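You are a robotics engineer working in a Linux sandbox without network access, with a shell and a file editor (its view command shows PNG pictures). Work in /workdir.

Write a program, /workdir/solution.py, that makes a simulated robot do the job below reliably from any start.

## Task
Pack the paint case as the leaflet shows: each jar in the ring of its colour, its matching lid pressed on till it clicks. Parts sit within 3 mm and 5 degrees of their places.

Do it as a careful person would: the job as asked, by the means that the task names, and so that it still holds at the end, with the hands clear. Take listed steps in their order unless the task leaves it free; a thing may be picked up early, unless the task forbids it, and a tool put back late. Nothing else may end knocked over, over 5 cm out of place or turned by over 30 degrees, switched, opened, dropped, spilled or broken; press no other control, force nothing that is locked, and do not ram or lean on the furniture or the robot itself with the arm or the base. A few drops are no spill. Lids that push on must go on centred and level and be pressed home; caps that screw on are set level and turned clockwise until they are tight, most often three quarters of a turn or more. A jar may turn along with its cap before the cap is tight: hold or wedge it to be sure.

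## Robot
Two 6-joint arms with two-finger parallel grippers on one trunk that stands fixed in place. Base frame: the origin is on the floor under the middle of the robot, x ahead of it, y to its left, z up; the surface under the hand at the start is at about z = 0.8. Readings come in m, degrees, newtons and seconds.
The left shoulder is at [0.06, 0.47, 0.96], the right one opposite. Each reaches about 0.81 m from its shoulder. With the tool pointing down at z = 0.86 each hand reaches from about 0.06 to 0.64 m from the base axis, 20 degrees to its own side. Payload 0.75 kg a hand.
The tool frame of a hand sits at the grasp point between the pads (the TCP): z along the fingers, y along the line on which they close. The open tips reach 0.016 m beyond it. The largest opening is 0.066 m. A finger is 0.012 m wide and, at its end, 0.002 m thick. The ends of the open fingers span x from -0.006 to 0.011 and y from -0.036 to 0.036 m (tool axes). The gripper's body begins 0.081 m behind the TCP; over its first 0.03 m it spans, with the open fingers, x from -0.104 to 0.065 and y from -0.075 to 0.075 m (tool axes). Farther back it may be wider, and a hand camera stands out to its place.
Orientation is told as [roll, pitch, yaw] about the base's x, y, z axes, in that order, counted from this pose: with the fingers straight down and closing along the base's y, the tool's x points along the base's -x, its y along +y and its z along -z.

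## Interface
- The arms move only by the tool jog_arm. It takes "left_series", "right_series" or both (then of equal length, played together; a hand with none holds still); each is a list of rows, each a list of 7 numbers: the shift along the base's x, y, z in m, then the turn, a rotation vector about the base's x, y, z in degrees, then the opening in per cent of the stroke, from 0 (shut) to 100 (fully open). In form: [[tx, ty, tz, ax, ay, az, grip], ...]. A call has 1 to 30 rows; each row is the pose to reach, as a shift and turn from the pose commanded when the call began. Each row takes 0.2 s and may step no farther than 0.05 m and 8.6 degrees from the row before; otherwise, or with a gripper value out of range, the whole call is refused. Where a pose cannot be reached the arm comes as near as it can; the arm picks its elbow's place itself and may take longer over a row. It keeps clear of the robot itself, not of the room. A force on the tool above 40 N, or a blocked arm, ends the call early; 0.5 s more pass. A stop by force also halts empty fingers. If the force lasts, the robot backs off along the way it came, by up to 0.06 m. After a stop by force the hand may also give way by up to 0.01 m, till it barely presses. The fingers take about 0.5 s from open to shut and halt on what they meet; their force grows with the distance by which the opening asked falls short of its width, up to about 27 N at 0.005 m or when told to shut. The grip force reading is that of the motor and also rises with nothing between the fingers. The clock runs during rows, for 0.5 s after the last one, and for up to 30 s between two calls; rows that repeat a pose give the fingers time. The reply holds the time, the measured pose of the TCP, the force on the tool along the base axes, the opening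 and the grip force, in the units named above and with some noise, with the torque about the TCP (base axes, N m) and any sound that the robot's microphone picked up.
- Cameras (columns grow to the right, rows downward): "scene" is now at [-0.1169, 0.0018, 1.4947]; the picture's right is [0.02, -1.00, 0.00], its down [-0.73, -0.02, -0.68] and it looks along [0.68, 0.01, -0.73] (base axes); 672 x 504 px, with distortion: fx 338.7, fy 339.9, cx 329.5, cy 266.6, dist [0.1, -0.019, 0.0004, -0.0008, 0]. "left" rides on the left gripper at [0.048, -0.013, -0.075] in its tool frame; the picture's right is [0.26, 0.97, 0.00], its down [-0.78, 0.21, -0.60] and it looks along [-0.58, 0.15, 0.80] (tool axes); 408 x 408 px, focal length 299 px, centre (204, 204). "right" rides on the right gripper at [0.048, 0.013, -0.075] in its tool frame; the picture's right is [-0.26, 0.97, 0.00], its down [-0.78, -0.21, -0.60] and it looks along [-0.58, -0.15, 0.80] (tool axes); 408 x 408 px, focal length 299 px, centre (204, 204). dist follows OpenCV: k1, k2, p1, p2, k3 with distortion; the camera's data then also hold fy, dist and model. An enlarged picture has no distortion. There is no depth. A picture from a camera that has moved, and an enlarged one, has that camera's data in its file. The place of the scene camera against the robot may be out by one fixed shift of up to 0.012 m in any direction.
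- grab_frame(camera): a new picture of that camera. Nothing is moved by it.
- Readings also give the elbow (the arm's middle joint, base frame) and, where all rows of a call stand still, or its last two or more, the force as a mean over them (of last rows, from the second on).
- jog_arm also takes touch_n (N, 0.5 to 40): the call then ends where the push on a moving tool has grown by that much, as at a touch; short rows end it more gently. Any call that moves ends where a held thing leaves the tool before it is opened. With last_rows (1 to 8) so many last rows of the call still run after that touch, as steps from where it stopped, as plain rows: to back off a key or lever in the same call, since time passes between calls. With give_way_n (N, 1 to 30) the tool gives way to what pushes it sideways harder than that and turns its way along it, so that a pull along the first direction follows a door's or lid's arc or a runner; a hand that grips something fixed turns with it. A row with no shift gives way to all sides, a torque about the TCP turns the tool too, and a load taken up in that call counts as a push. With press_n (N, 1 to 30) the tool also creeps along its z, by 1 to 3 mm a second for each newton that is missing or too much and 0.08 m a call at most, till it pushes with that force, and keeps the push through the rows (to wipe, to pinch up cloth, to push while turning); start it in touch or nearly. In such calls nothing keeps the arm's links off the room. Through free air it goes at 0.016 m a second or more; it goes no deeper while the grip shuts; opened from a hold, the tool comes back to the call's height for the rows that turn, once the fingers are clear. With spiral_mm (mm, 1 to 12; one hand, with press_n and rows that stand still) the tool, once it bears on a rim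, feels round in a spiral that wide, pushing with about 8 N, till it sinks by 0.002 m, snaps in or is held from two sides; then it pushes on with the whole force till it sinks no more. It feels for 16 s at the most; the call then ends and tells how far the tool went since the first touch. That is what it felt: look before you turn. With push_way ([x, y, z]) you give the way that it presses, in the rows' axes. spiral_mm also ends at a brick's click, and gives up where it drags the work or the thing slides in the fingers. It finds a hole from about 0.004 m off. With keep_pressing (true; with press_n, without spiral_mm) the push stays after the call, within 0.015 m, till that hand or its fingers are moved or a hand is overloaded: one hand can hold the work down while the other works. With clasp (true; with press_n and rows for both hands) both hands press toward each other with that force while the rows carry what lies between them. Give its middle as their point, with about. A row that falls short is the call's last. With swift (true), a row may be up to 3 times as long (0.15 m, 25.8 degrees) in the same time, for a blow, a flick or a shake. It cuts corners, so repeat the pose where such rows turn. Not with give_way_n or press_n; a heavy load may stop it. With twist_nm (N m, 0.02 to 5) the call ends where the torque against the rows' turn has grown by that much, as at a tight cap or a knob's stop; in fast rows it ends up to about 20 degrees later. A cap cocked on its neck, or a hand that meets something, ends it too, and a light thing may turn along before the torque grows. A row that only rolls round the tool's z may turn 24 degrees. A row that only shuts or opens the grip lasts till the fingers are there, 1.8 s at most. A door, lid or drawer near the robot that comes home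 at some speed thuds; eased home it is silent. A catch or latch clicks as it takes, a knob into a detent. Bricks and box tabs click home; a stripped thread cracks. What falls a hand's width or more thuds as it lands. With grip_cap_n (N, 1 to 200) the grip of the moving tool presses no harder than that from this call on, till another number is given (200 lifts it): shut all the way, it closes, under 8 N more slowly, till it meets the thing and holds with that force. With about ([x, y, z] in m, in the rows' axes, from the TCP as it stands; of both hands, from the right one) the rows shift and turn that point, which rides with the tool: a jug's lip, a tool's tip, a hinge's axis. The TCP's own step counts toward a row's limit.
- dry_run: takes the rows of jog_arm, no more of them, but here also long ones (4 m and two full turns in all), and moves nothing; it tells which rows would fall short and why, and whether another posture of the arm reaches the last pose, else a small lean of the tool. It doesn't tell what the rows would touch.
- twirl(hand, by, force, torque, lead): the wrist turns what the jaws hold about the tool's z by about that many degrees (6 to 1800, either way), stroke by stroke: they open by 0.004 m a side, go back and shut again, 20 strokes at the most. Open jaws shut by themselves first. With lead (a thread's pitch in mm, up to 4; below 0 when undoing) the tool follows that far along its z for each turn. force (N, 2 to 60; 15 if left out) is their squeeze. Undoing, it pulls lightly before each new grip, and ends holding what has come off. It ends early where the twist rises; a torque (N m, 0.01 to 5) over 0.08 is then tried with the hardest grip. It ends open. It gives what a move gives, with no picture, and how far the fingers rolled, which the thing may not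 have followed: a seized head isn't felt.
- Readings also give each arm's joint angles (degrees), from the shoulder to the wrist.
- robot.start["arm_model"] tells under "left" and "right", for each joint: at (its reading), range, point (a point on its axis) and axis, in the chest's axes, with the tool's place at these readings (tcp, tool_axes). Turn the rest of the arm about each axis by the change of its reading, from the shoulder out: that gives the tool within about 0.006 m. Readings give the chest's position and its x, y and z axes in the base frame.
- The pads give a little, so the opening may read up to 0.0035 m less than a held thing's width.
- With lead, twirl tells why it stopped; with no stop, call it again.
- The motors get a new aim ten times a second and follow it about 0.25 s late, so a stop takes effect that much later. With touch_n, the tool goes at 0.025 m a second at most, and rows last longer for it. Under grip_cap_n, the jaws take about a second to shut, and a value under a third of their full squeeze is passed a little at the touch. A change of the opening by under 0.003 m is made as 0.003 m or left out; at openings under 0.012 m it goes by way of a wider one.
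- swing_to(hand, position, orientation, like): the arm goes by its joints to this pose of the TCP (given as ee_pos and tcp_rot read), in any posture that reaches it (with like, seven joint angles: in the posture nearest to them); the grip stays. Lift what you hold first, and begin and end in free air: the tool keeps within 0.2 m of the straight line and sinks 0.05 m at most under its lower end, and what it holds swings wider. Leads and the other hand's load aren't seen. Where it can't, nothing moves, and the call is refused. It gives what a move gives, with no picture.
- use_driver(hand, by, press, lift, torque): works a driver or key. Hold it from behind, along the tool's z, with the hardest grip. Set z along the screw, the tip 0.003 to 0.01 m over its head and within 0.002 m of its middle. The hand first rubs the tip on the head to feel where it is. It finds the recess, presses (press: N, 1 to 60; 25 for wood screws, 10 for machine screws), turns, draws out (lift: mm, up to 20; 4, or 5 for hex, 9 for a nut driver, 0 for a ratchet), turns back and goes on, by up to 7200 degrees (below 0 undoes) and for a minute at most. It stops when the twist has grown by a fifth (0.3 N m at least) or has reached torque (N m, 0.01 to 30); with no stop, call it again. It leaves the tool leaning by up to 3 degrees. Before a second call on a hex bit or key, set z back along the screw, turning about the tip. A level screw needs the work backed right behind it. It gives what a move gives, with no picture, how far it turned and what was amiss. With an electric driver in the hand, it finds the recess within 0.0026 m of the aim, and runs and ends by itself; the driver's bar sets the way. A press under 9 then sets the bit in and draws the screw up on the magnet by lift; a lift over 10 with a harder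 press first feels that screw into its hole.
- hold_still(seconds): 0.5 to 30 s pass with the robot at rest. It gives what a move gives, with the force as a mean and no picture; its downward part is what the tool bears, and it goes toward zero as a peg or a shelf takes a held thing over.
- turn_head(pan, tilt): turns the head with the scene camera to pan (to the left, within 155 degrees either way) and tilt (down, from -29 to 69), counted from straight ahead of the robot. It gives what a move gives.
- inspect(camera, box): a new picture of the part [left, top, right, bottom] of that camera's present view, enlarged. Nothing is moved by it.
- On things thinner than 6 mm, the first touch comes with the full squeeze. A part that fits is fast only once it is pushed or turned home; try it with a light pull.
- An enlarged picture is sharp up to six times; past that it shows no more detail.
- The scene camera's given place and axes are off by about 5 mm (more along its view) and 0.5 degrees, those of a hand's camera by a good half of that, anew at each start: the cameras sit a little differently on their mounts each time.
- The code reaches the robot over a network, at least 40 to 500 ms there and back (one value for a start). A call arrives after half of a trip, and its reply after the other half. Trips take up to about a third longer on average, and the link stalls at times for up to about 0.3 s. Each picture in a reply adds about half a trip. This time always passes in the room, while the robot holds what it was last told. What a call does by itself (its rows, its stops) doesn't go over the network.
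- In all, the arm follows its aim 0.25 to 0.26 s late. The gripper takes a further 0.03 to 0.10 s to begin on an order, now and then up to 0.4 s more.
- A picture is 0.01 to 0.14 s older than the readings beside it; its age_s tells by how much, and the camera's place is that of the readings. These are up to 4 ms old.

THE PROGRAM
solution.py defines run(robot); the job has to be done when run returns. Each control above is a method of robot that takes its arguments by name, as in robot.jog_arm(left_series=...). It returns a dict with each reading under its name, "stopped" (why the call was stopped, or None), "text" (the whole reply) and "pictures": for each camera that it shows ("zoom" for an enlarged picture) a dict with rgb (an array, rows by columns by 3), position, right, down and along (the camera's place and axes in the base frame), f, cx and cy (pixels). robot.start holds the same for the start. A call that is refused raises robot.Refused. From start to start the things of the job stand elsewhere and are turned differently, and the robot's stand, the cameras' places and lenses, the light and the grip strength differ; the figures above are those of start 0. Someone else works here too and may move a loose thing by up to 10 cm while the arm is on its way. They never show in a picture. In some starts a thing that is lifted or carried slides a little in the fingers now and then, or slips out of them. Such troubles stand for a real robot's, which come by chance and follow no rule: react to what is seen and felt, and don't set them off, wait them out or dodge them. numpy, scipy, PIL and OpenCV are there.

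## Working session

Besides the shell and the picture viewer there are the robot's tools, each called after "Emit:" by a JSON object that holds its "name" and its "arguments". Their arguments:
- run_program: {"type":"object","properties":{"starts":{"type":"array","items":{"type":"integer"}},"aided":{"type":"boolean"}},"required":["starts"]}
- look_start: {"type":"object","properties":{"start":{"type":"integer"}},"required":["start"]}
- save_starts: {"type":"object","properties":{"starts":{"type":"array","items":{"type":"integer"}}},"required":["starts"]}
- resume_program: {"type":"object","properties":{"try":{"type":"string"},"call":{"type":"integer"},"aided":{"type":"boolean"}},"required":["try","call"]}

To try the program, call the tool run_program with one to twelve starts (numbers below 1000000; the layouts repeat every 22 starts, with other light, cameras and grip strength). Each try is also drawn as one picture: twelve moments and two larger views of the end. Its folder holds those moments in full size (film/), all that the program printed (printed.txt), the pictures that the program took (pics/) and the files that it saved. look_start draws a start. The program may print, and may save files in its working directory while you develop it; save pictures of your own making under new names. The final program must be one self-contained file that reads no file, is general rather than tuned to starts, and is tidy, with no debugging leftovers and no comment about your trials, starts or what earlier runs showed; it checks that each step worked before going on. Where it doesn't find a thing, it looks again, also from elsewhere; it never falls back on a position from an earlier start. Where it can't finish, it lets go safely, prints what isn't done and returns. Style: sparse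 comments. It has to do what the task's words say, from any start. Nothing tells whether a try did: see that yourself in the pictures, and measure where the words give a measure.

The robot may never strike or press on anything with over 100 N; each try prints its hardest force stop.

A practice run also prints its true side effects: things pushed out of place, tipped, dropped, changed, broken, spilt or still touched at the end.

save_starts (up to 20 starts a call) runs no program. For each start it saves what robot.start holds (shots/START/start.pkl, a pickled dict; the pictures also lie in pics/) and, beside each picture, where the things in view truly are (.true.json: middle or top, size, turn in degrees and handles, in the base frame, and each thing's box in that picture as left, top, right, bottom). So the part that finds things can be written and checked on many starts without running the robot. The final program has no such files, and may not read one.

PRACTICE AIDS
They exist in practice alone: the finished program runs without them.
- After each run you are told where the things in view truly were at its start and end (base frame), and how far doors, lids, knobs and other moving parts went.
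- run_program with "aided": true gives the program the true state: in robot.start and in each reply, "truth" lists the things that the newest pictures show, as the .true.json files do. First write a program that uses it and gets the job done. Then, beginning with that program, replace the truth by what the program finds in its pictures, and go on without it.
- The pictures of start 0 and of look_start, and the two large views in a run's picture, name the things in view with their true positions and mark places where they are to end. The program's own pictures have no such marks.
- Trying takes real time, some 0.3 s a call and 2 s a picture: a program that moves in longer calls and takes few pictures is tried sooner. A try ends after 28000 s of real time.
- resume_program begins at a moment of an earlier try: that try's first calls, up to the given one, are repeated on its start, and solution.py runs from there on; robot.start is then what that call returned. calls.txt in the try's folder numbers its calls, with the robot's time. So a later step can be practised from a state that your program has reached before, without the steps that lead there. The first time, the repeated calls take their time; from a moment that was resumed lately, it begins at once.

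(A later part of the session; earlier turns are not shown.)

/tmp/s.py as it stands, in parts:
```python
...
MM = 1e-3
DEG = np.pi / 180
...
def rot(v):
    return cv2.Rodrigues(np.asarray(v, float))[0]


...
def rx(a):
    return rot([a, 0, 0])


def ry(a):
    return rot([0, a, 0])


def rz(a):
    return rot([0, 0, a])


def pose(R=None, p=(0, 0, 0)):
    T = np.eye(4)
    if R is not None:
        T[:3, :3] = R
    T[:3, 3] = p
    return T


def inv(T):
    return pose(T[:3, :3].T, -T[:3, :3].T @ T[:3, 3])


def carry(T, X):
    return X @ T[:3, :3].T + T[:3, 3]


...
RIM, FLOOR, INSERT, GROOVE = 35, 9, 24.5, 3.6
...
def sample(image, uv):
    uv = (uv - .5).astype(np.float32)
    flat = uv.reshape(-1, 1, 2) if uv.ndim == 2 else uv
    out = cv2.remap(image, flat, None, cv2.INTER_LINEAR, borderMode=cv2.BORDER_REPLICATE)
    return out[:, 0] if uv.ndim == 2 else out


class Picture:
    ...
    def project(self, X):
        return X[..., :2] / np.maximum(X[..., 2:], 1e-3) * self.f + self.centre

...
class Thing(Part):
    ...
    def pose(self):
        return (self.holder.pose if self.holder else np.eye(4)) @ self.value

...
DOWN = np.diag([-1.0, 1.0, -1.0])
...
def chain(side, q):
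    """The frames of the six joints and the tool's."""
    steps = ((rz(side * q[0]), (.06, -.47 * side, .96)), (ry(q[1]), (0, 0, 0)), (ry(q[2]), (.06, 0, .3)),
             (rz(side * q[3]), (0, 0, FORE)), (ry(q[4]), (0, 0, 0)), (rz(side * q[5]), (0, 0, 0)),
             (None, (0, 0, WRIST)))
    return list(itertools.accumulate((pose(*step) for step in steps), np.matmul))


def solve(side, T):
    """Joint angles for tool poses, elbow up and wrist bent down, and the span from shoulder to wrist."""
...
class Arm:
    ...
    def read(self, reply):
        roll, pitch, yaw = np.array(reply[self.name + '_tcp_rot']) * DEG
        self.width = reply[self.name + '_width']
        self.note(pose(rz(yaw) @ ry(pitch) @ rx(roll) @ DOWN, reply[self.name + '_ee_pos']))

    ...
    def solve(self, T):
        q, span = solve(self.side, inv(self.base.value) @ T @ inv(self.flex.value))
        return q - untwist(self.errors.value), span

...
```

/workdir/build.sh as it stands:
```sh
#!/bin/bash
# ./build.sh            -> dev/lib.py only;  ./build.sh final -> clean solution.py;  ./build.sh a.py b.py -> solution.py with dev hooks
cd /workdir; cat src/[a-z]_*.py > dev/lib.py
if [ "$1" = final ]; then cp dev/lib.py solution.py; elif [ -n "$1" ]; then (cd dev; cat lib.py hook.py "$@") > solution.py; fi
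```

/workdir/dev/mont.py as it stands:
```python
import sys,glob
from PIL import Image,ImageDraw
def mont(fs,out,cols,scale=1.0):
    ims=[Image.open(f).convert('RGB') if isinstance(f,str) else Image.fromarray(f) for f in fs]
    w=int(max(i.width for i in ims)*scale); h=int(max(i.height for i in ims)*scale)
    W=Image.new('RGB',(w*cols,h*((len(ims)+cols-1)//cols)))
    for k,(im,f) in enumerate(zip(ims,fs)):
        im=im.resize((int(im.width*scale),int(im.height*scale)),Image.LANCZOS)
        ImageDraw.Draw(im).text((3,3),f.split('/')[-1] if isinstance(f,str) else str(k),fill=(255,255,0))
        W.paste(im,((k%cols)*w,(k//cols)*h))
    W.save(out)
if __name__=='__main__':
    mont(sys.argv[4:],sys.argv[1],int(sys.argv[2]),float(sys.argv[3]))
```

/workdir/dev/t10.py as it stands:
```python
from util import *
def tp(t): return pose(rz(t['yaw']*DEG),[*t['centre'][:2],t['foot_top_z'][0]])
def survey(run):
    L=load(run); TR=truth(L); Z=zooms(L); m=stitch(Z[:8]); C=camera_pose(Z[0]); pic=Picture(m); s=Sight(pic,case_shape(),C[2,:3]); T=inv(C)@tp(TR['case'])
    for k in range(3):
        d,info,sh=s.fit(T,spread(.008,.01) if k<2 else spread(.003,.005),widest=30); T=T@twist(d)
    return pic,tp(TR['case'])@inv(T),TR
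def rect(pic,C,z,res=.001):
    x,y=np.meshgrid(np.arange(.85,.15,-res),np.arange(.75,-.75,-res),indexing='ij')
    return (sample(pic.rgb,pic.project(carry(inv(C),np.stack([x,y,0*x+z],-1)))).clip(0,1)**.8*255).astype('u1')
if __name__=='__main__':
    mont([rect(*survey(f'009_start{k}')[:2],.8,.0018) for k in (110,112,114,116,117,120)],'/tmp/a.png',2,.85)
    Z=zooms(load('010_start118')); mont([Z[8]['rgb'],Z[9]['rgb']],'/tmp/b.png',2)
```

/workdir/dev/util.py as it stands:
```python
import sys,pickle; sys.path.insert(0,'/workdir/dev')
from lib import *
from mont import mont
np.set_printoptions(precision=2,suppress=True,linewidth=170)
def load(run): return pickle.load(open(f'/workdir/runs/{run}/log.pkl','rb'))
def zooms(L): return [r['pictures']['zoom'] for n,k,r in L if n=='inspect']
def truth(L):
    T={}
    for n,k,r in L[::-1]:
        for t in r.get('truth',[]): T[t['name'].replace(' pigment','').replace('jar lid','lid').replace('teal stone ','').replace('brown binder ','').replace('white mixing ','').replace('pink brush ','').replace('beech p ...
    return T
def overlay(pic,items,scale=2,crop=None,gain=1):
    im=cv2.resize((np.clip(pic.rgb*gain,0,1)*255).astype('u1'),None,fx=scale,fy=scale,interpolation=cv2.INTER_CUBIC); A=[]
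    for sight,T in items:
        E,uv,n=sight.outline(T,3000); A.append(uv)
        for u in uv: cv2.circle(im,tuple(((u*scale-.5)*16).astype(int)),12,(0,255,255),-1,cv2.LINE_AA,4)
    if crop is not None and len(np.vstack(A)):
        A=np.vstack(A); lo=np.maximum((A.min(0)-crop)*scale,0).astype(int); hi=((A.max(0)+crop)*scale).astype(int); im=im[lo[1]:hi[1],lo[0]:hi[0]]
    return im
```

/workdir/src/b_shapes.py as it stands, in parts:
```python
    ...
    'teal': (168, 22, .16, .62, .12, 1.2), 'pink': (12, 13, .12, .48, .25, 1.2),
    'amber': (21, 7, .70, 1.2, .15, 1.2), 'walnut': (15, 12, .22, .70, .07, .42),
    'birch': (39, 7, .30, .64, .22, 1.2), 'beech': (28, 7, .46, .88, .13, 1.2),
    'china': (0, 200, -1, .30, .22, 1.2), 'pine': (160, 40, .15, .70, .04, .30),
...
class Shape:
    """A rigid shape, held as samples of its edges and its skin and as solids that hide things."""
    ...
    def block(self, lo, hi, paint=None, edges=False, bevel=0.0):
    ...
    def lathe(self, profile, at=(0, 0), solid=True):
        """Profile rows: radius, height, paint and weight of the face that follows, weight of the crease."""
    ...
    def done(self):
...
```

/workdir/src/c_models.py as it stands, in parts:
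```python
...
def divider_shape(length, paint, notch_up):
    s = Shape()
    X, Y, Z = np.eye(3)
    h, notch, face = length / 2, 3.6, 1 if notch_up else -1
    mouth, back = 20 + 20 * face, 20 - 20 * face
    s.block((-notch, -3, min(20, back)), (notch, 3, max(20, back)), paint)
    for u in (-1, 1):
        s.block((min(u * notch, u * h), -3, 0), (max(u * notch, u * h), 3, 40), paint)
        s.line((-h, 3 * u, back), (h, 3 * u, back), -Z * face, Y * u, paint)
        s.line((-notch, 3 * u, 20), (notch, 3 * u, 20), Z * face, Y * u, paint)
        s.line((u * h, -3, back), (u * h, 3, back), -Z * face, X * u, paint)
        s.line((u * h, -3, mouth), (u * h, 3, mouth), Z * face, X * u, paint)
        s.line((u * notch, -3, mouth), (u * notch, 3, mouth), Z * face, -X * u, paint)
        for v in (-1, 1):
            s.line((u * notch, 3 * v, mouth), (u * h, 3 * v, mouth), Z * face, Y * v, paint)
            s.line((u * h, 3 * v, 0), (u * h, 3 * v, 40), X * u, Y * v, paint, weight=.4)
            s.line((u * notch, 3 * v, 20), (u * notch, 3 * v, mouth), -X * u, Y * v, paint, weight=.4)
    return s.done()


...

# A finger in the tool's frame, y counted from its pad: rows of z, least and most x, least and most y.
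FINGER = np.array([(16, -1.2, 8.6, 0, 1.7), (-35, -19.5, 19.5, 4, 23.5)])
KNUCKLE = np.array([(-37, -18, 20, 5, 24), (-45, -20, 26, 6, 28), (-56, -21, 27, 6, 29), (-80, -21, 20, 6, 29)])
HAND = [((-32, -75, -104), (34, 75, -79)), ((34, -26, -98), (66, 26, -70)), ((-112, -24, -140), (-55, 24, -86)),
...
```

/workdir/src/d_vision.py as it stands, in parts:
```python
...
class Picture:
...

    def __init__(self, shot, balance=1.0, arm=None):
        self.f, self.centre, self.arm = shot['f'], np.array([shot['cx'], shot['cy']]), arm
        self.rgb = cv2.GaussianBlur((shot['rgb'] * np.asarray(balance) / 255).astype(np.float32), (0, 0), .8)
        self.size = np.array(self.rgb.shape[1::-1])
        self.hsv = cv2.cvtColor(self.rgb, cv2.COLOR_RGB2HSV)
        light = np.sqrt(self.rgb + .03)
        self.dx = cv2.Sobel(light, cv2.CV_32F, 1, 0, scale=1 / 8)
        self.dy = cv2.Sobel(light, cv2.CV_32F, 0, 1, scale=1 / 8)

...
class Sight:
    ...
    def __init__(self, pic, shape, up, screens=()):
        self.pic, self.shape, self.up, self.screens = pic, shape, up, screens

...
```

```bash
cd /workdir/dev && python3 - <<'E'
from util import *
# joint stiffness: change of torque against change of (aim - q)
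X=[];Y=[]
for run in ('012_start8','013_start8','015_start8','014_start8'):
    try: L=load(run)
    except Exception as e: print(e); continue
    for name,side in (('left',-1),('right',1)):
        def rd(r):
            roll,pitch,yaw=np.array(r[name+'_tcp_rot'])*DEG; return pose(rz(yaw)@ry(pitch)@rx(roll)@DOWN,r[name+'_ee_pos'])
        cmd=rd(L[0][2]); last=None
        for n,k,r in L:
            if n!='jog_arm' or name+'_series' not in k: continue
            row=np.array(k[name+'_series'][-1]); cmd=pose(rot(row[3:6]*DEG)@cmd[:3,:3],cmd[:3,3]+row[:3])
            if r['stopped'] or len(k)>1: break
            T=rd(r); q=solve(side,T)[0]; a=solve(side,cmd)[0]; F=chain(side,q)
            ax=np.array([G[:3,1] if i in (1,2,4) else G[:3,2]*side for i,G in enumerate(F[:6])])
            J=np.c_[np.cross(ax,T[:3,3]-np.array([G[:3,3] for G in F[:6]])),ax]
            tau=-J@np.r_[r[name+'_wrist_force'],r[name+'_torque']]
            if last is not None and abs(q-last[2]).max()<4*DEG: X.append(a-q-last[0]); Y.append(tau-last[1])
            last=(a-q,tau,q)
X=np.array(X);Y=np.array(Y);print(len(X))
for j in range(6):
    k=X[:,j]@Y[:,j]/(X[:,j]@X[:,j]); print(j,'K',k.round(1),'inv',(Y[:,j]@Y[:,j]/(X[:,j]@Y[:,j])).round(1),'corr',np.corrcoef(X[:,j],Y[:,j])[0,1].round(2),'sd deg',(X[:,j].std()/DEG).round(2))
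E
cat x1.py; cat /workdir/runs/013_start8/printed.txt | cut -c1-220 | tail -30
```

```text
119
0 K 46.0 inv 406.4 corr 0.34 sd deg 0.19
1 K 189.4 inv 256.8 corr 0.86 sd deg 1.15
2 K 266.7 inv 447.8 corr 0.77 sd deg 0.52
3 K 22.4 inv 109.5 corr 0.45 sd deg 0.23
4 K 23.7 inv 1632.7 corr 0.12 sd deg 0.48
5 K 2.5 inv 40.0 corr 0.25 sd deg 0.28
def run(robot):
    R=Logged(robot); b=Belief(); rng=np.random.default_rng(0)
    try:
        for name in ('left','right'):
            a=Arm(R,name,b); s=-a.side
            for P,yaw,lean in (((.42,.35*s,.93),0,0),((.5,.1*s,.93),-40*s,15)):
                T=pose(pointing(yaw*DEG,lean*DEG),P); a.straight(T,.04); q=a.q.copy(); band=a.band; a.band=0*band; a.anchor(0*band); Q=[]
                for k in range(6):
                    d=(1 if k%2==0 else -1)*np.array([1,-1,1,1,1,1])*3*DEG
                    a.follow([q+d*.3,q+d*.7,q+d,q+d],free=False); Q.append((q+d-a.q)*np.sign(d))
                Q=np.array(Q)/DEG; print(name,'band',(Q[1:]+Q[:-1]).mean(0)/2,'sd',((Q[1:]+Q[:-1])/2).std(0)); a.band=band; a.anchor(np.sign(d)*band)
                E=[]
                for k in range(8):
                    T2=shifted(T,rng.normal(0,.001,3)); a.settle(T2,-UP,lambda W:True); E.append(np.r_[a.pose[:3,3]-T2[:3,3],rotvec(a.pose[:3,:3]@T2[:3,:3].T)]*np.r_[[1e3]*3,[1/DEG]*3])
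                print(' settle first',E[0],'rms',np.sqrt((np.array(E[1:])**2).mean(0)))
                for dz in (-.008,-.03,0):
                    T3=raised(T2,dz); a.straight(T3,.004); print(' go',dz,(a.pose[:3,3]-T3[:3,3])*1e3, end='')
                print()
            a.straight(pose(pointing(0),(.3,.5*s,1.12)),.04)
    finally: dump()
   [51] left yellow lid share 0.60 paint 0.93 d [ 0.15 -0.07 -0.22] [-0.05 -0.41 -0.  ] mah 1.0 
   [52] scene case share 0.94 paint 0.96 d [-0.01 -0.04 -0.06] [ 0.02 -0.    0.01] mah 0.6 
   [52] scene yellow jar share 0.87 paint 0.92 d [ 0.11  0.01 -0.07] [ 0.    0.08 -0.  ] mah 1.0 
   [52] scene yellow lid share 0.86 paint 0.95 d [-0.69  0.31  0.81] [-0.34 -0.19 -0.11] mah 4.3 
   [54] left case share 0.85 paint 0.78 d [-0.04  0.05  0.18] [-0.09 -0.04 -0.03] mah 0.8 
   [54] left yellow jar share 0.63 paint 0.93 d [-0.22  0.14 -0.21] [ 0.24  0.   -0.  ] mah 1.6 
   [54] left yellow lid share 0.64 paint 0.91 d [ 0.08 -0.03 -0.16] [0.08 0.09 0.  ] mah 0.8 
   [55] scene case share 0.94 paint 0.96 d [ 0.08 -0.14 -0.06] [0.02 0.   0.01] mah 1.2 
   [55] scene yellow jar share 0.83 paint 0.92 d [ 0.11 -0.03 -0.05] [-0.07  0.07 -0.  ] mah 1.2 
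   [55] scene yellow lid share 0.82 paint 0.95 d [-0.37  0.22  0.38] [-0.04 -0.05 -0.03] mah 3.0 
jar [ -0.48   0.5   -0.23   0.08  -0.71 -30.2 ]
 lid 11 56 [-0.77 -1.27 13.1  -0.28  0.03  0.12] (None, [11.7, -13.9, -0.6], [])
 lid 6 57 [ 1.32  1.17  7.61 -0.23 -0.2   0.01] (None, [-0.9, -1.3, 5.4], [])
 lid 2 58 [ 1.3   1.6   2.01 -0.15 -0.13 -0.  ] (None, [1.5, -1.6, 4.3], [])
 lid -2 59 [ 2.03  0.75  1.1  -0.31 -0.26 -0.  ] (None, [5.3, -6.1, 10.7], [])
 lid -6 60 [ 2.37  0.2   0.89 -0.46 -0.39 -0.01] (None, [4.3, -6.3, 14.2], [])
 lid -12 61 [ 2.99 -0.67  0.68 -0.93 -0.77 -0.02] (None, [2.1, -3.4, 19.4], [])
 lid -18 62 [ 3.89 -1.8  -0.73 -1.32 -1.08 -0.03] (None, [1.5, -2.0, 22.2], ['heard: snap'])
 lid -24 63 [ 4.27 -2.66 -4.33 -1.49 -1.35 -0.14] (None, [-3.0, 1.7, 22.7], [])
   [64] left case share 0.81 paint 0.80 d [ 0.32 -0.01  0.08] [-0.15 -0.05 -0.08] mah 1.4 
   [64] left yellow jar share 0.11 paint 0.66 d [ 0.07 -0.11  0.03] [-0.02 -0.02  0.01] mah 0.6 LOST
   [64] left yellow lid share 0.71 paint 0.95 d [0.29 0.74 1.11] [ 0.28  0.18 -0.  ] mah 5.9 
   [65] scene case share 0.92 paint 0.96 d [-0.07  0.23 -0.09] [0.01 0.01 0.01] mah 0.9 
   [65] scene yellow jar share 0.19 paint 0.66 d [ 0.02 -0.01 -0.05] [0.09 0.02 0.01] mah 0.8 LOST
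  seen [ 2.89 -2.96 -3.71 -1.42 -1.67 -0.08]
   [69] left case share 0.89 paint 0.84 d [-0.31  0.15 -0.04] [0.01 0.05 0.09] mah 0.9 
   [69] left yellow lid share 0.82 paint 0.98 d [-0.26 -2.19  1.13] [ 1.25 -2.51 -0.  ] mah 3.1 
   [70] scene case share 0.93 paint 0.98 d [-0.01 -0.15 -0.04] [0.   0.   0.01] mah 1.5 
   [70] scene yellow lid share 0.81 paint 0.98 d [-0.87 -0.54  1.42] [-1.89  2.4   0.01] mah 5.0 
 final yellow lid [  1.92   0.7   -1.44  -1.39  -1.25 -20.29] {'name': 'yellow jar lid', 'centre': [0.412, 0.073, 0.852], 'size': [0.038, 0.038, 0.013], 'yaw': -111.0, 'tilt': 0, 'foot_top_z': [0.846, 0.859], 'call': 70}
```

```bash
cd /workdir/dev && python3 - <<'E'
from t10 import *
for k in range(110,121):
    pic,C,TR=survey(f'009_start{k}'); T=inv(C)@tp(TR['case'])
    def col(P,T=T): return np.median(sample(pic.rgb,pic.project(carry(T,np.array(P)*MM))),0)
    ins=col([(u,v,INSERT) for u in (-91,-33) for v in np.arange(-55,56,5)])
    a=np.arange(0,6.28,.2); wr=col(np.c_[-120+22*np.cos(a),32+22*np.sin(a),0*a+INSERT])
    def hsv(c): return cv2.cvtColor(np.float32([[c]]),cv2.COLOR_RGB2HSV)[0,0]
    g=wr.mean()/wr
    out=[]
    for n in ('dark divider','pale divider'):
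        D=tp(TR[n]); s=np.sign((inv(D)@C)[1,3]); out.append(hsv(col([(x,3*s,z) for x in range(-55,56,7) for z in (22,28,34)],inv(C)@D)*g))
    print(k,'insert',ins,ins/ins.mean(),'white',wr,wr/wr.mean(),'ratio',ins/wr,'dark',out[0],'pale',out[1])
E
```

```text
110 insert [0.56 0.55 0.49] [1.05 1.03 0.91] white [0.81 0.81 0.79] [1.01 1.01 0.98] ratio [0.7  0.68 0.62] dark [26.66  0.62  0.17] pale [35.37  0.46  0.43]
111 insert [0.66 0.64 0.6 ] [1.05 1.01 0.94] white [0.9 0.9 0.9] [1. 1. 1.] ratio [0.74 0.71 0.66] dark [25.33  0.57  0.22] pale [32.72  0.46  0.52]
112 insert [0.62 0.6  0.55] [1.05 1.01 0.94] white [0.85 0.85 0.85] [1. 1. 1.] ratio [0.73 0.71 0.65] dark [25.69  0.58  0.19] pale [34.29  0.48  0.49]
113 insert [0.54 0.53 0.47] [1.05 1.03 0.92] white [0.76 0.78 0.77] [0.99 1.01 1.  ] ratio [0.7  0.68 0.61] dark [27.66  0.62  0.17] pale [35.53  0.51  0.45]
114 insert [0.69 0.66 0.58] [1.07 1.02 0.91] white [0.91 0.9  0.89] [1.01 1.   0.99] ratio [0.76 0.73 0.66] dark [26.45  0.6   0.21] pale [34.82  0.47  0.53]
115 insert [0.57 0.56 0.47] [1.07 1.04 0.89] white [0.81 0.83 0.77] [1.01 1.03 0.96] ratio [0.7  0.67 0.61] dark [26.54  0.61  0.18] pale [33.4   0.45  0.42]
116 insert [0.42 0.42 0.4 ] [1.03 1.01 0.96] white [0.64 0.65 0.65] [0.99 1.   1.  ] ratio [0.66 0.64 0.61] dark [25.39  0.64  0.13] pale [34.15  0.47  0.35]
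117 insert [0.58 0.56 0.49] [1.06 1.03 0.91] white [0.83 0.85 0.81] [1.01 1.02 0.97] ratio [0.69 0.66 0.61] dark [26.75  0.6   0.18] pale [34.91  0.48  0.43]
118 insert [0.55 0.58 0.57] [0.97 1.03 1.  ] white [0.82 0.86 0.86] [0.97 1.02 1.02] ratio [0.67 0.68 0.66] dark [26.65  0.53  0.18] pale [34.53  0.43  0.44]
119 insert [0.61 0.61 0.58] [1.01 1.02 0.97] white [0.84 0.84 0.85] [1.   1.   1.01] ratio [0.72 0.72 0.69] dark [26.48  0.55  0.19] pale [36.02  0.47  0.52]
120 insert [0.6  0.6  0.54] [1.04 1.03 0.93] white [0.81 0.83 0.83] [0.99 1.   1.01] ratio [0.74 0.73 0.65] dark [27.63  0.59  0.2 ] pale [36.14  0.49  0.48]
```

```bash
cd /workdir && python3 - <<'E'
import re
def sub(path,a,b,n=1):
    s=open(path).read(); assert a in s,(path,a); open(path,'w').write(s.replace(a,b))
sub('src/b_shapes.py',"'walnut': (15, 12, .22, .70, .07, .42)","'walnut': (20, 12, .30, .76, .07, .34)")
sub('src/b_shapes.py',"'birch': (39, 7, .30, .64, .22, 1.2)","'birch': (38, 6, .30, .62, .22, 1.2)")
sub('src/c_models.py',"h, notch, face = length / 2, 3.6,","h, notch, face = length / 2, 3.9,")
sub('src/c_models.py','''

# A finger in''','''

def mill_shape():
    return Shape(4 * MM).lathe([(0, 0, 'pine', 1, 0), (70, 0, 'pine', 1, 0), (70, 12, 'pine', 1, 0),
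                                (40, 12.1, 'any', 0, 0), (40, 30, 'any', 0, 0), (62, 45, 'white', 1, 0),
                                (36, 45.1, 'any', 0, 0), (35, 80, 'any', 0, 0), (30, 80.1, 'any', 0, 0),
                                (30, 112, 'amber', .5, 0), (17, 112.1, 'any', 0, 0), (17, 170, 'any', 0, 0),
                                (0, 170)]).done()


def rack_shape():
    s = Shape(5 * MM)
    for k in range(6):
        s.block((-122, -95 + 34.5 * k, 90), (122, -77.5 + 34.5 * k, 100), 'birch', edges=True)
    for u in (-116, 104):
        s.block((u, -95, 0), (u + 12, 95, 90), 'birch', edges=True)
    return s.done()


def board_shape(length):
    return Shape(5 * MM).block((-length / 2, -100, 0), (length / 2, 100, 8), 'birch', edges=True).done()


# A finger in''')
sub('src/d_vision.py',"def __init__(self, shot, balance=1.0, arm=None):","def __init__(self, shot, arm=None):")
sub('src/d_vision.py',"(shot['rgb'] * np.asarray(balance) / 255)","(shot['rgb'] / 255)")
E
./build.sh; cd dev; python3 - <<'E'
from t10 import *
for k in (113,118):
    pic,C,TR=survey(f'009_start{k}'); im=rect(pic,C,.808,.001)
    cv2.imwrite(f'/tmp/r{k}.png',im[150:620,100:1400,::-1])
    print(TR['case'],TR['pale divider'])
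a=np.vstack([cv2.imread(f'/tmp/r{k}.png') for k in (113,118)]); cv2.imwrite('/tmp/a.png',a)
E
```

```text
{'name': 'beech paint case', 'centre': [0.478, 0.053, 0.817], 'size': [0.32, 0.15, 0.035], 'yaw': -88.0, 'tilt': 0, 'foot_top_z': [0.8, 0.835]} {'name': 'pale divider', 'centre': [0.494, -0.233, 0.828], 'size': [0.125, 0.006, 0.04], 'yaw': -85.0, 'tilt': 0, 'foot_top_z': [0.808, 0.848]}
{'name': 'beech paint case', 'centre': [0.38, 0.01, 0.817], 'size': [0.32, 0.15, 0.035], 'yaw': -90.0, 'tilt': 0, 'foot_top_z': [0.8, 0.835]} {'name': 'pale divider', 'centre': [0.388, -0.262, 0.828], 'size': [0.125, 0.006, 0.04], 'yaw': -86.0, 'tilt': 0, 'foot_top_z': [0.808, 0.848]}
```

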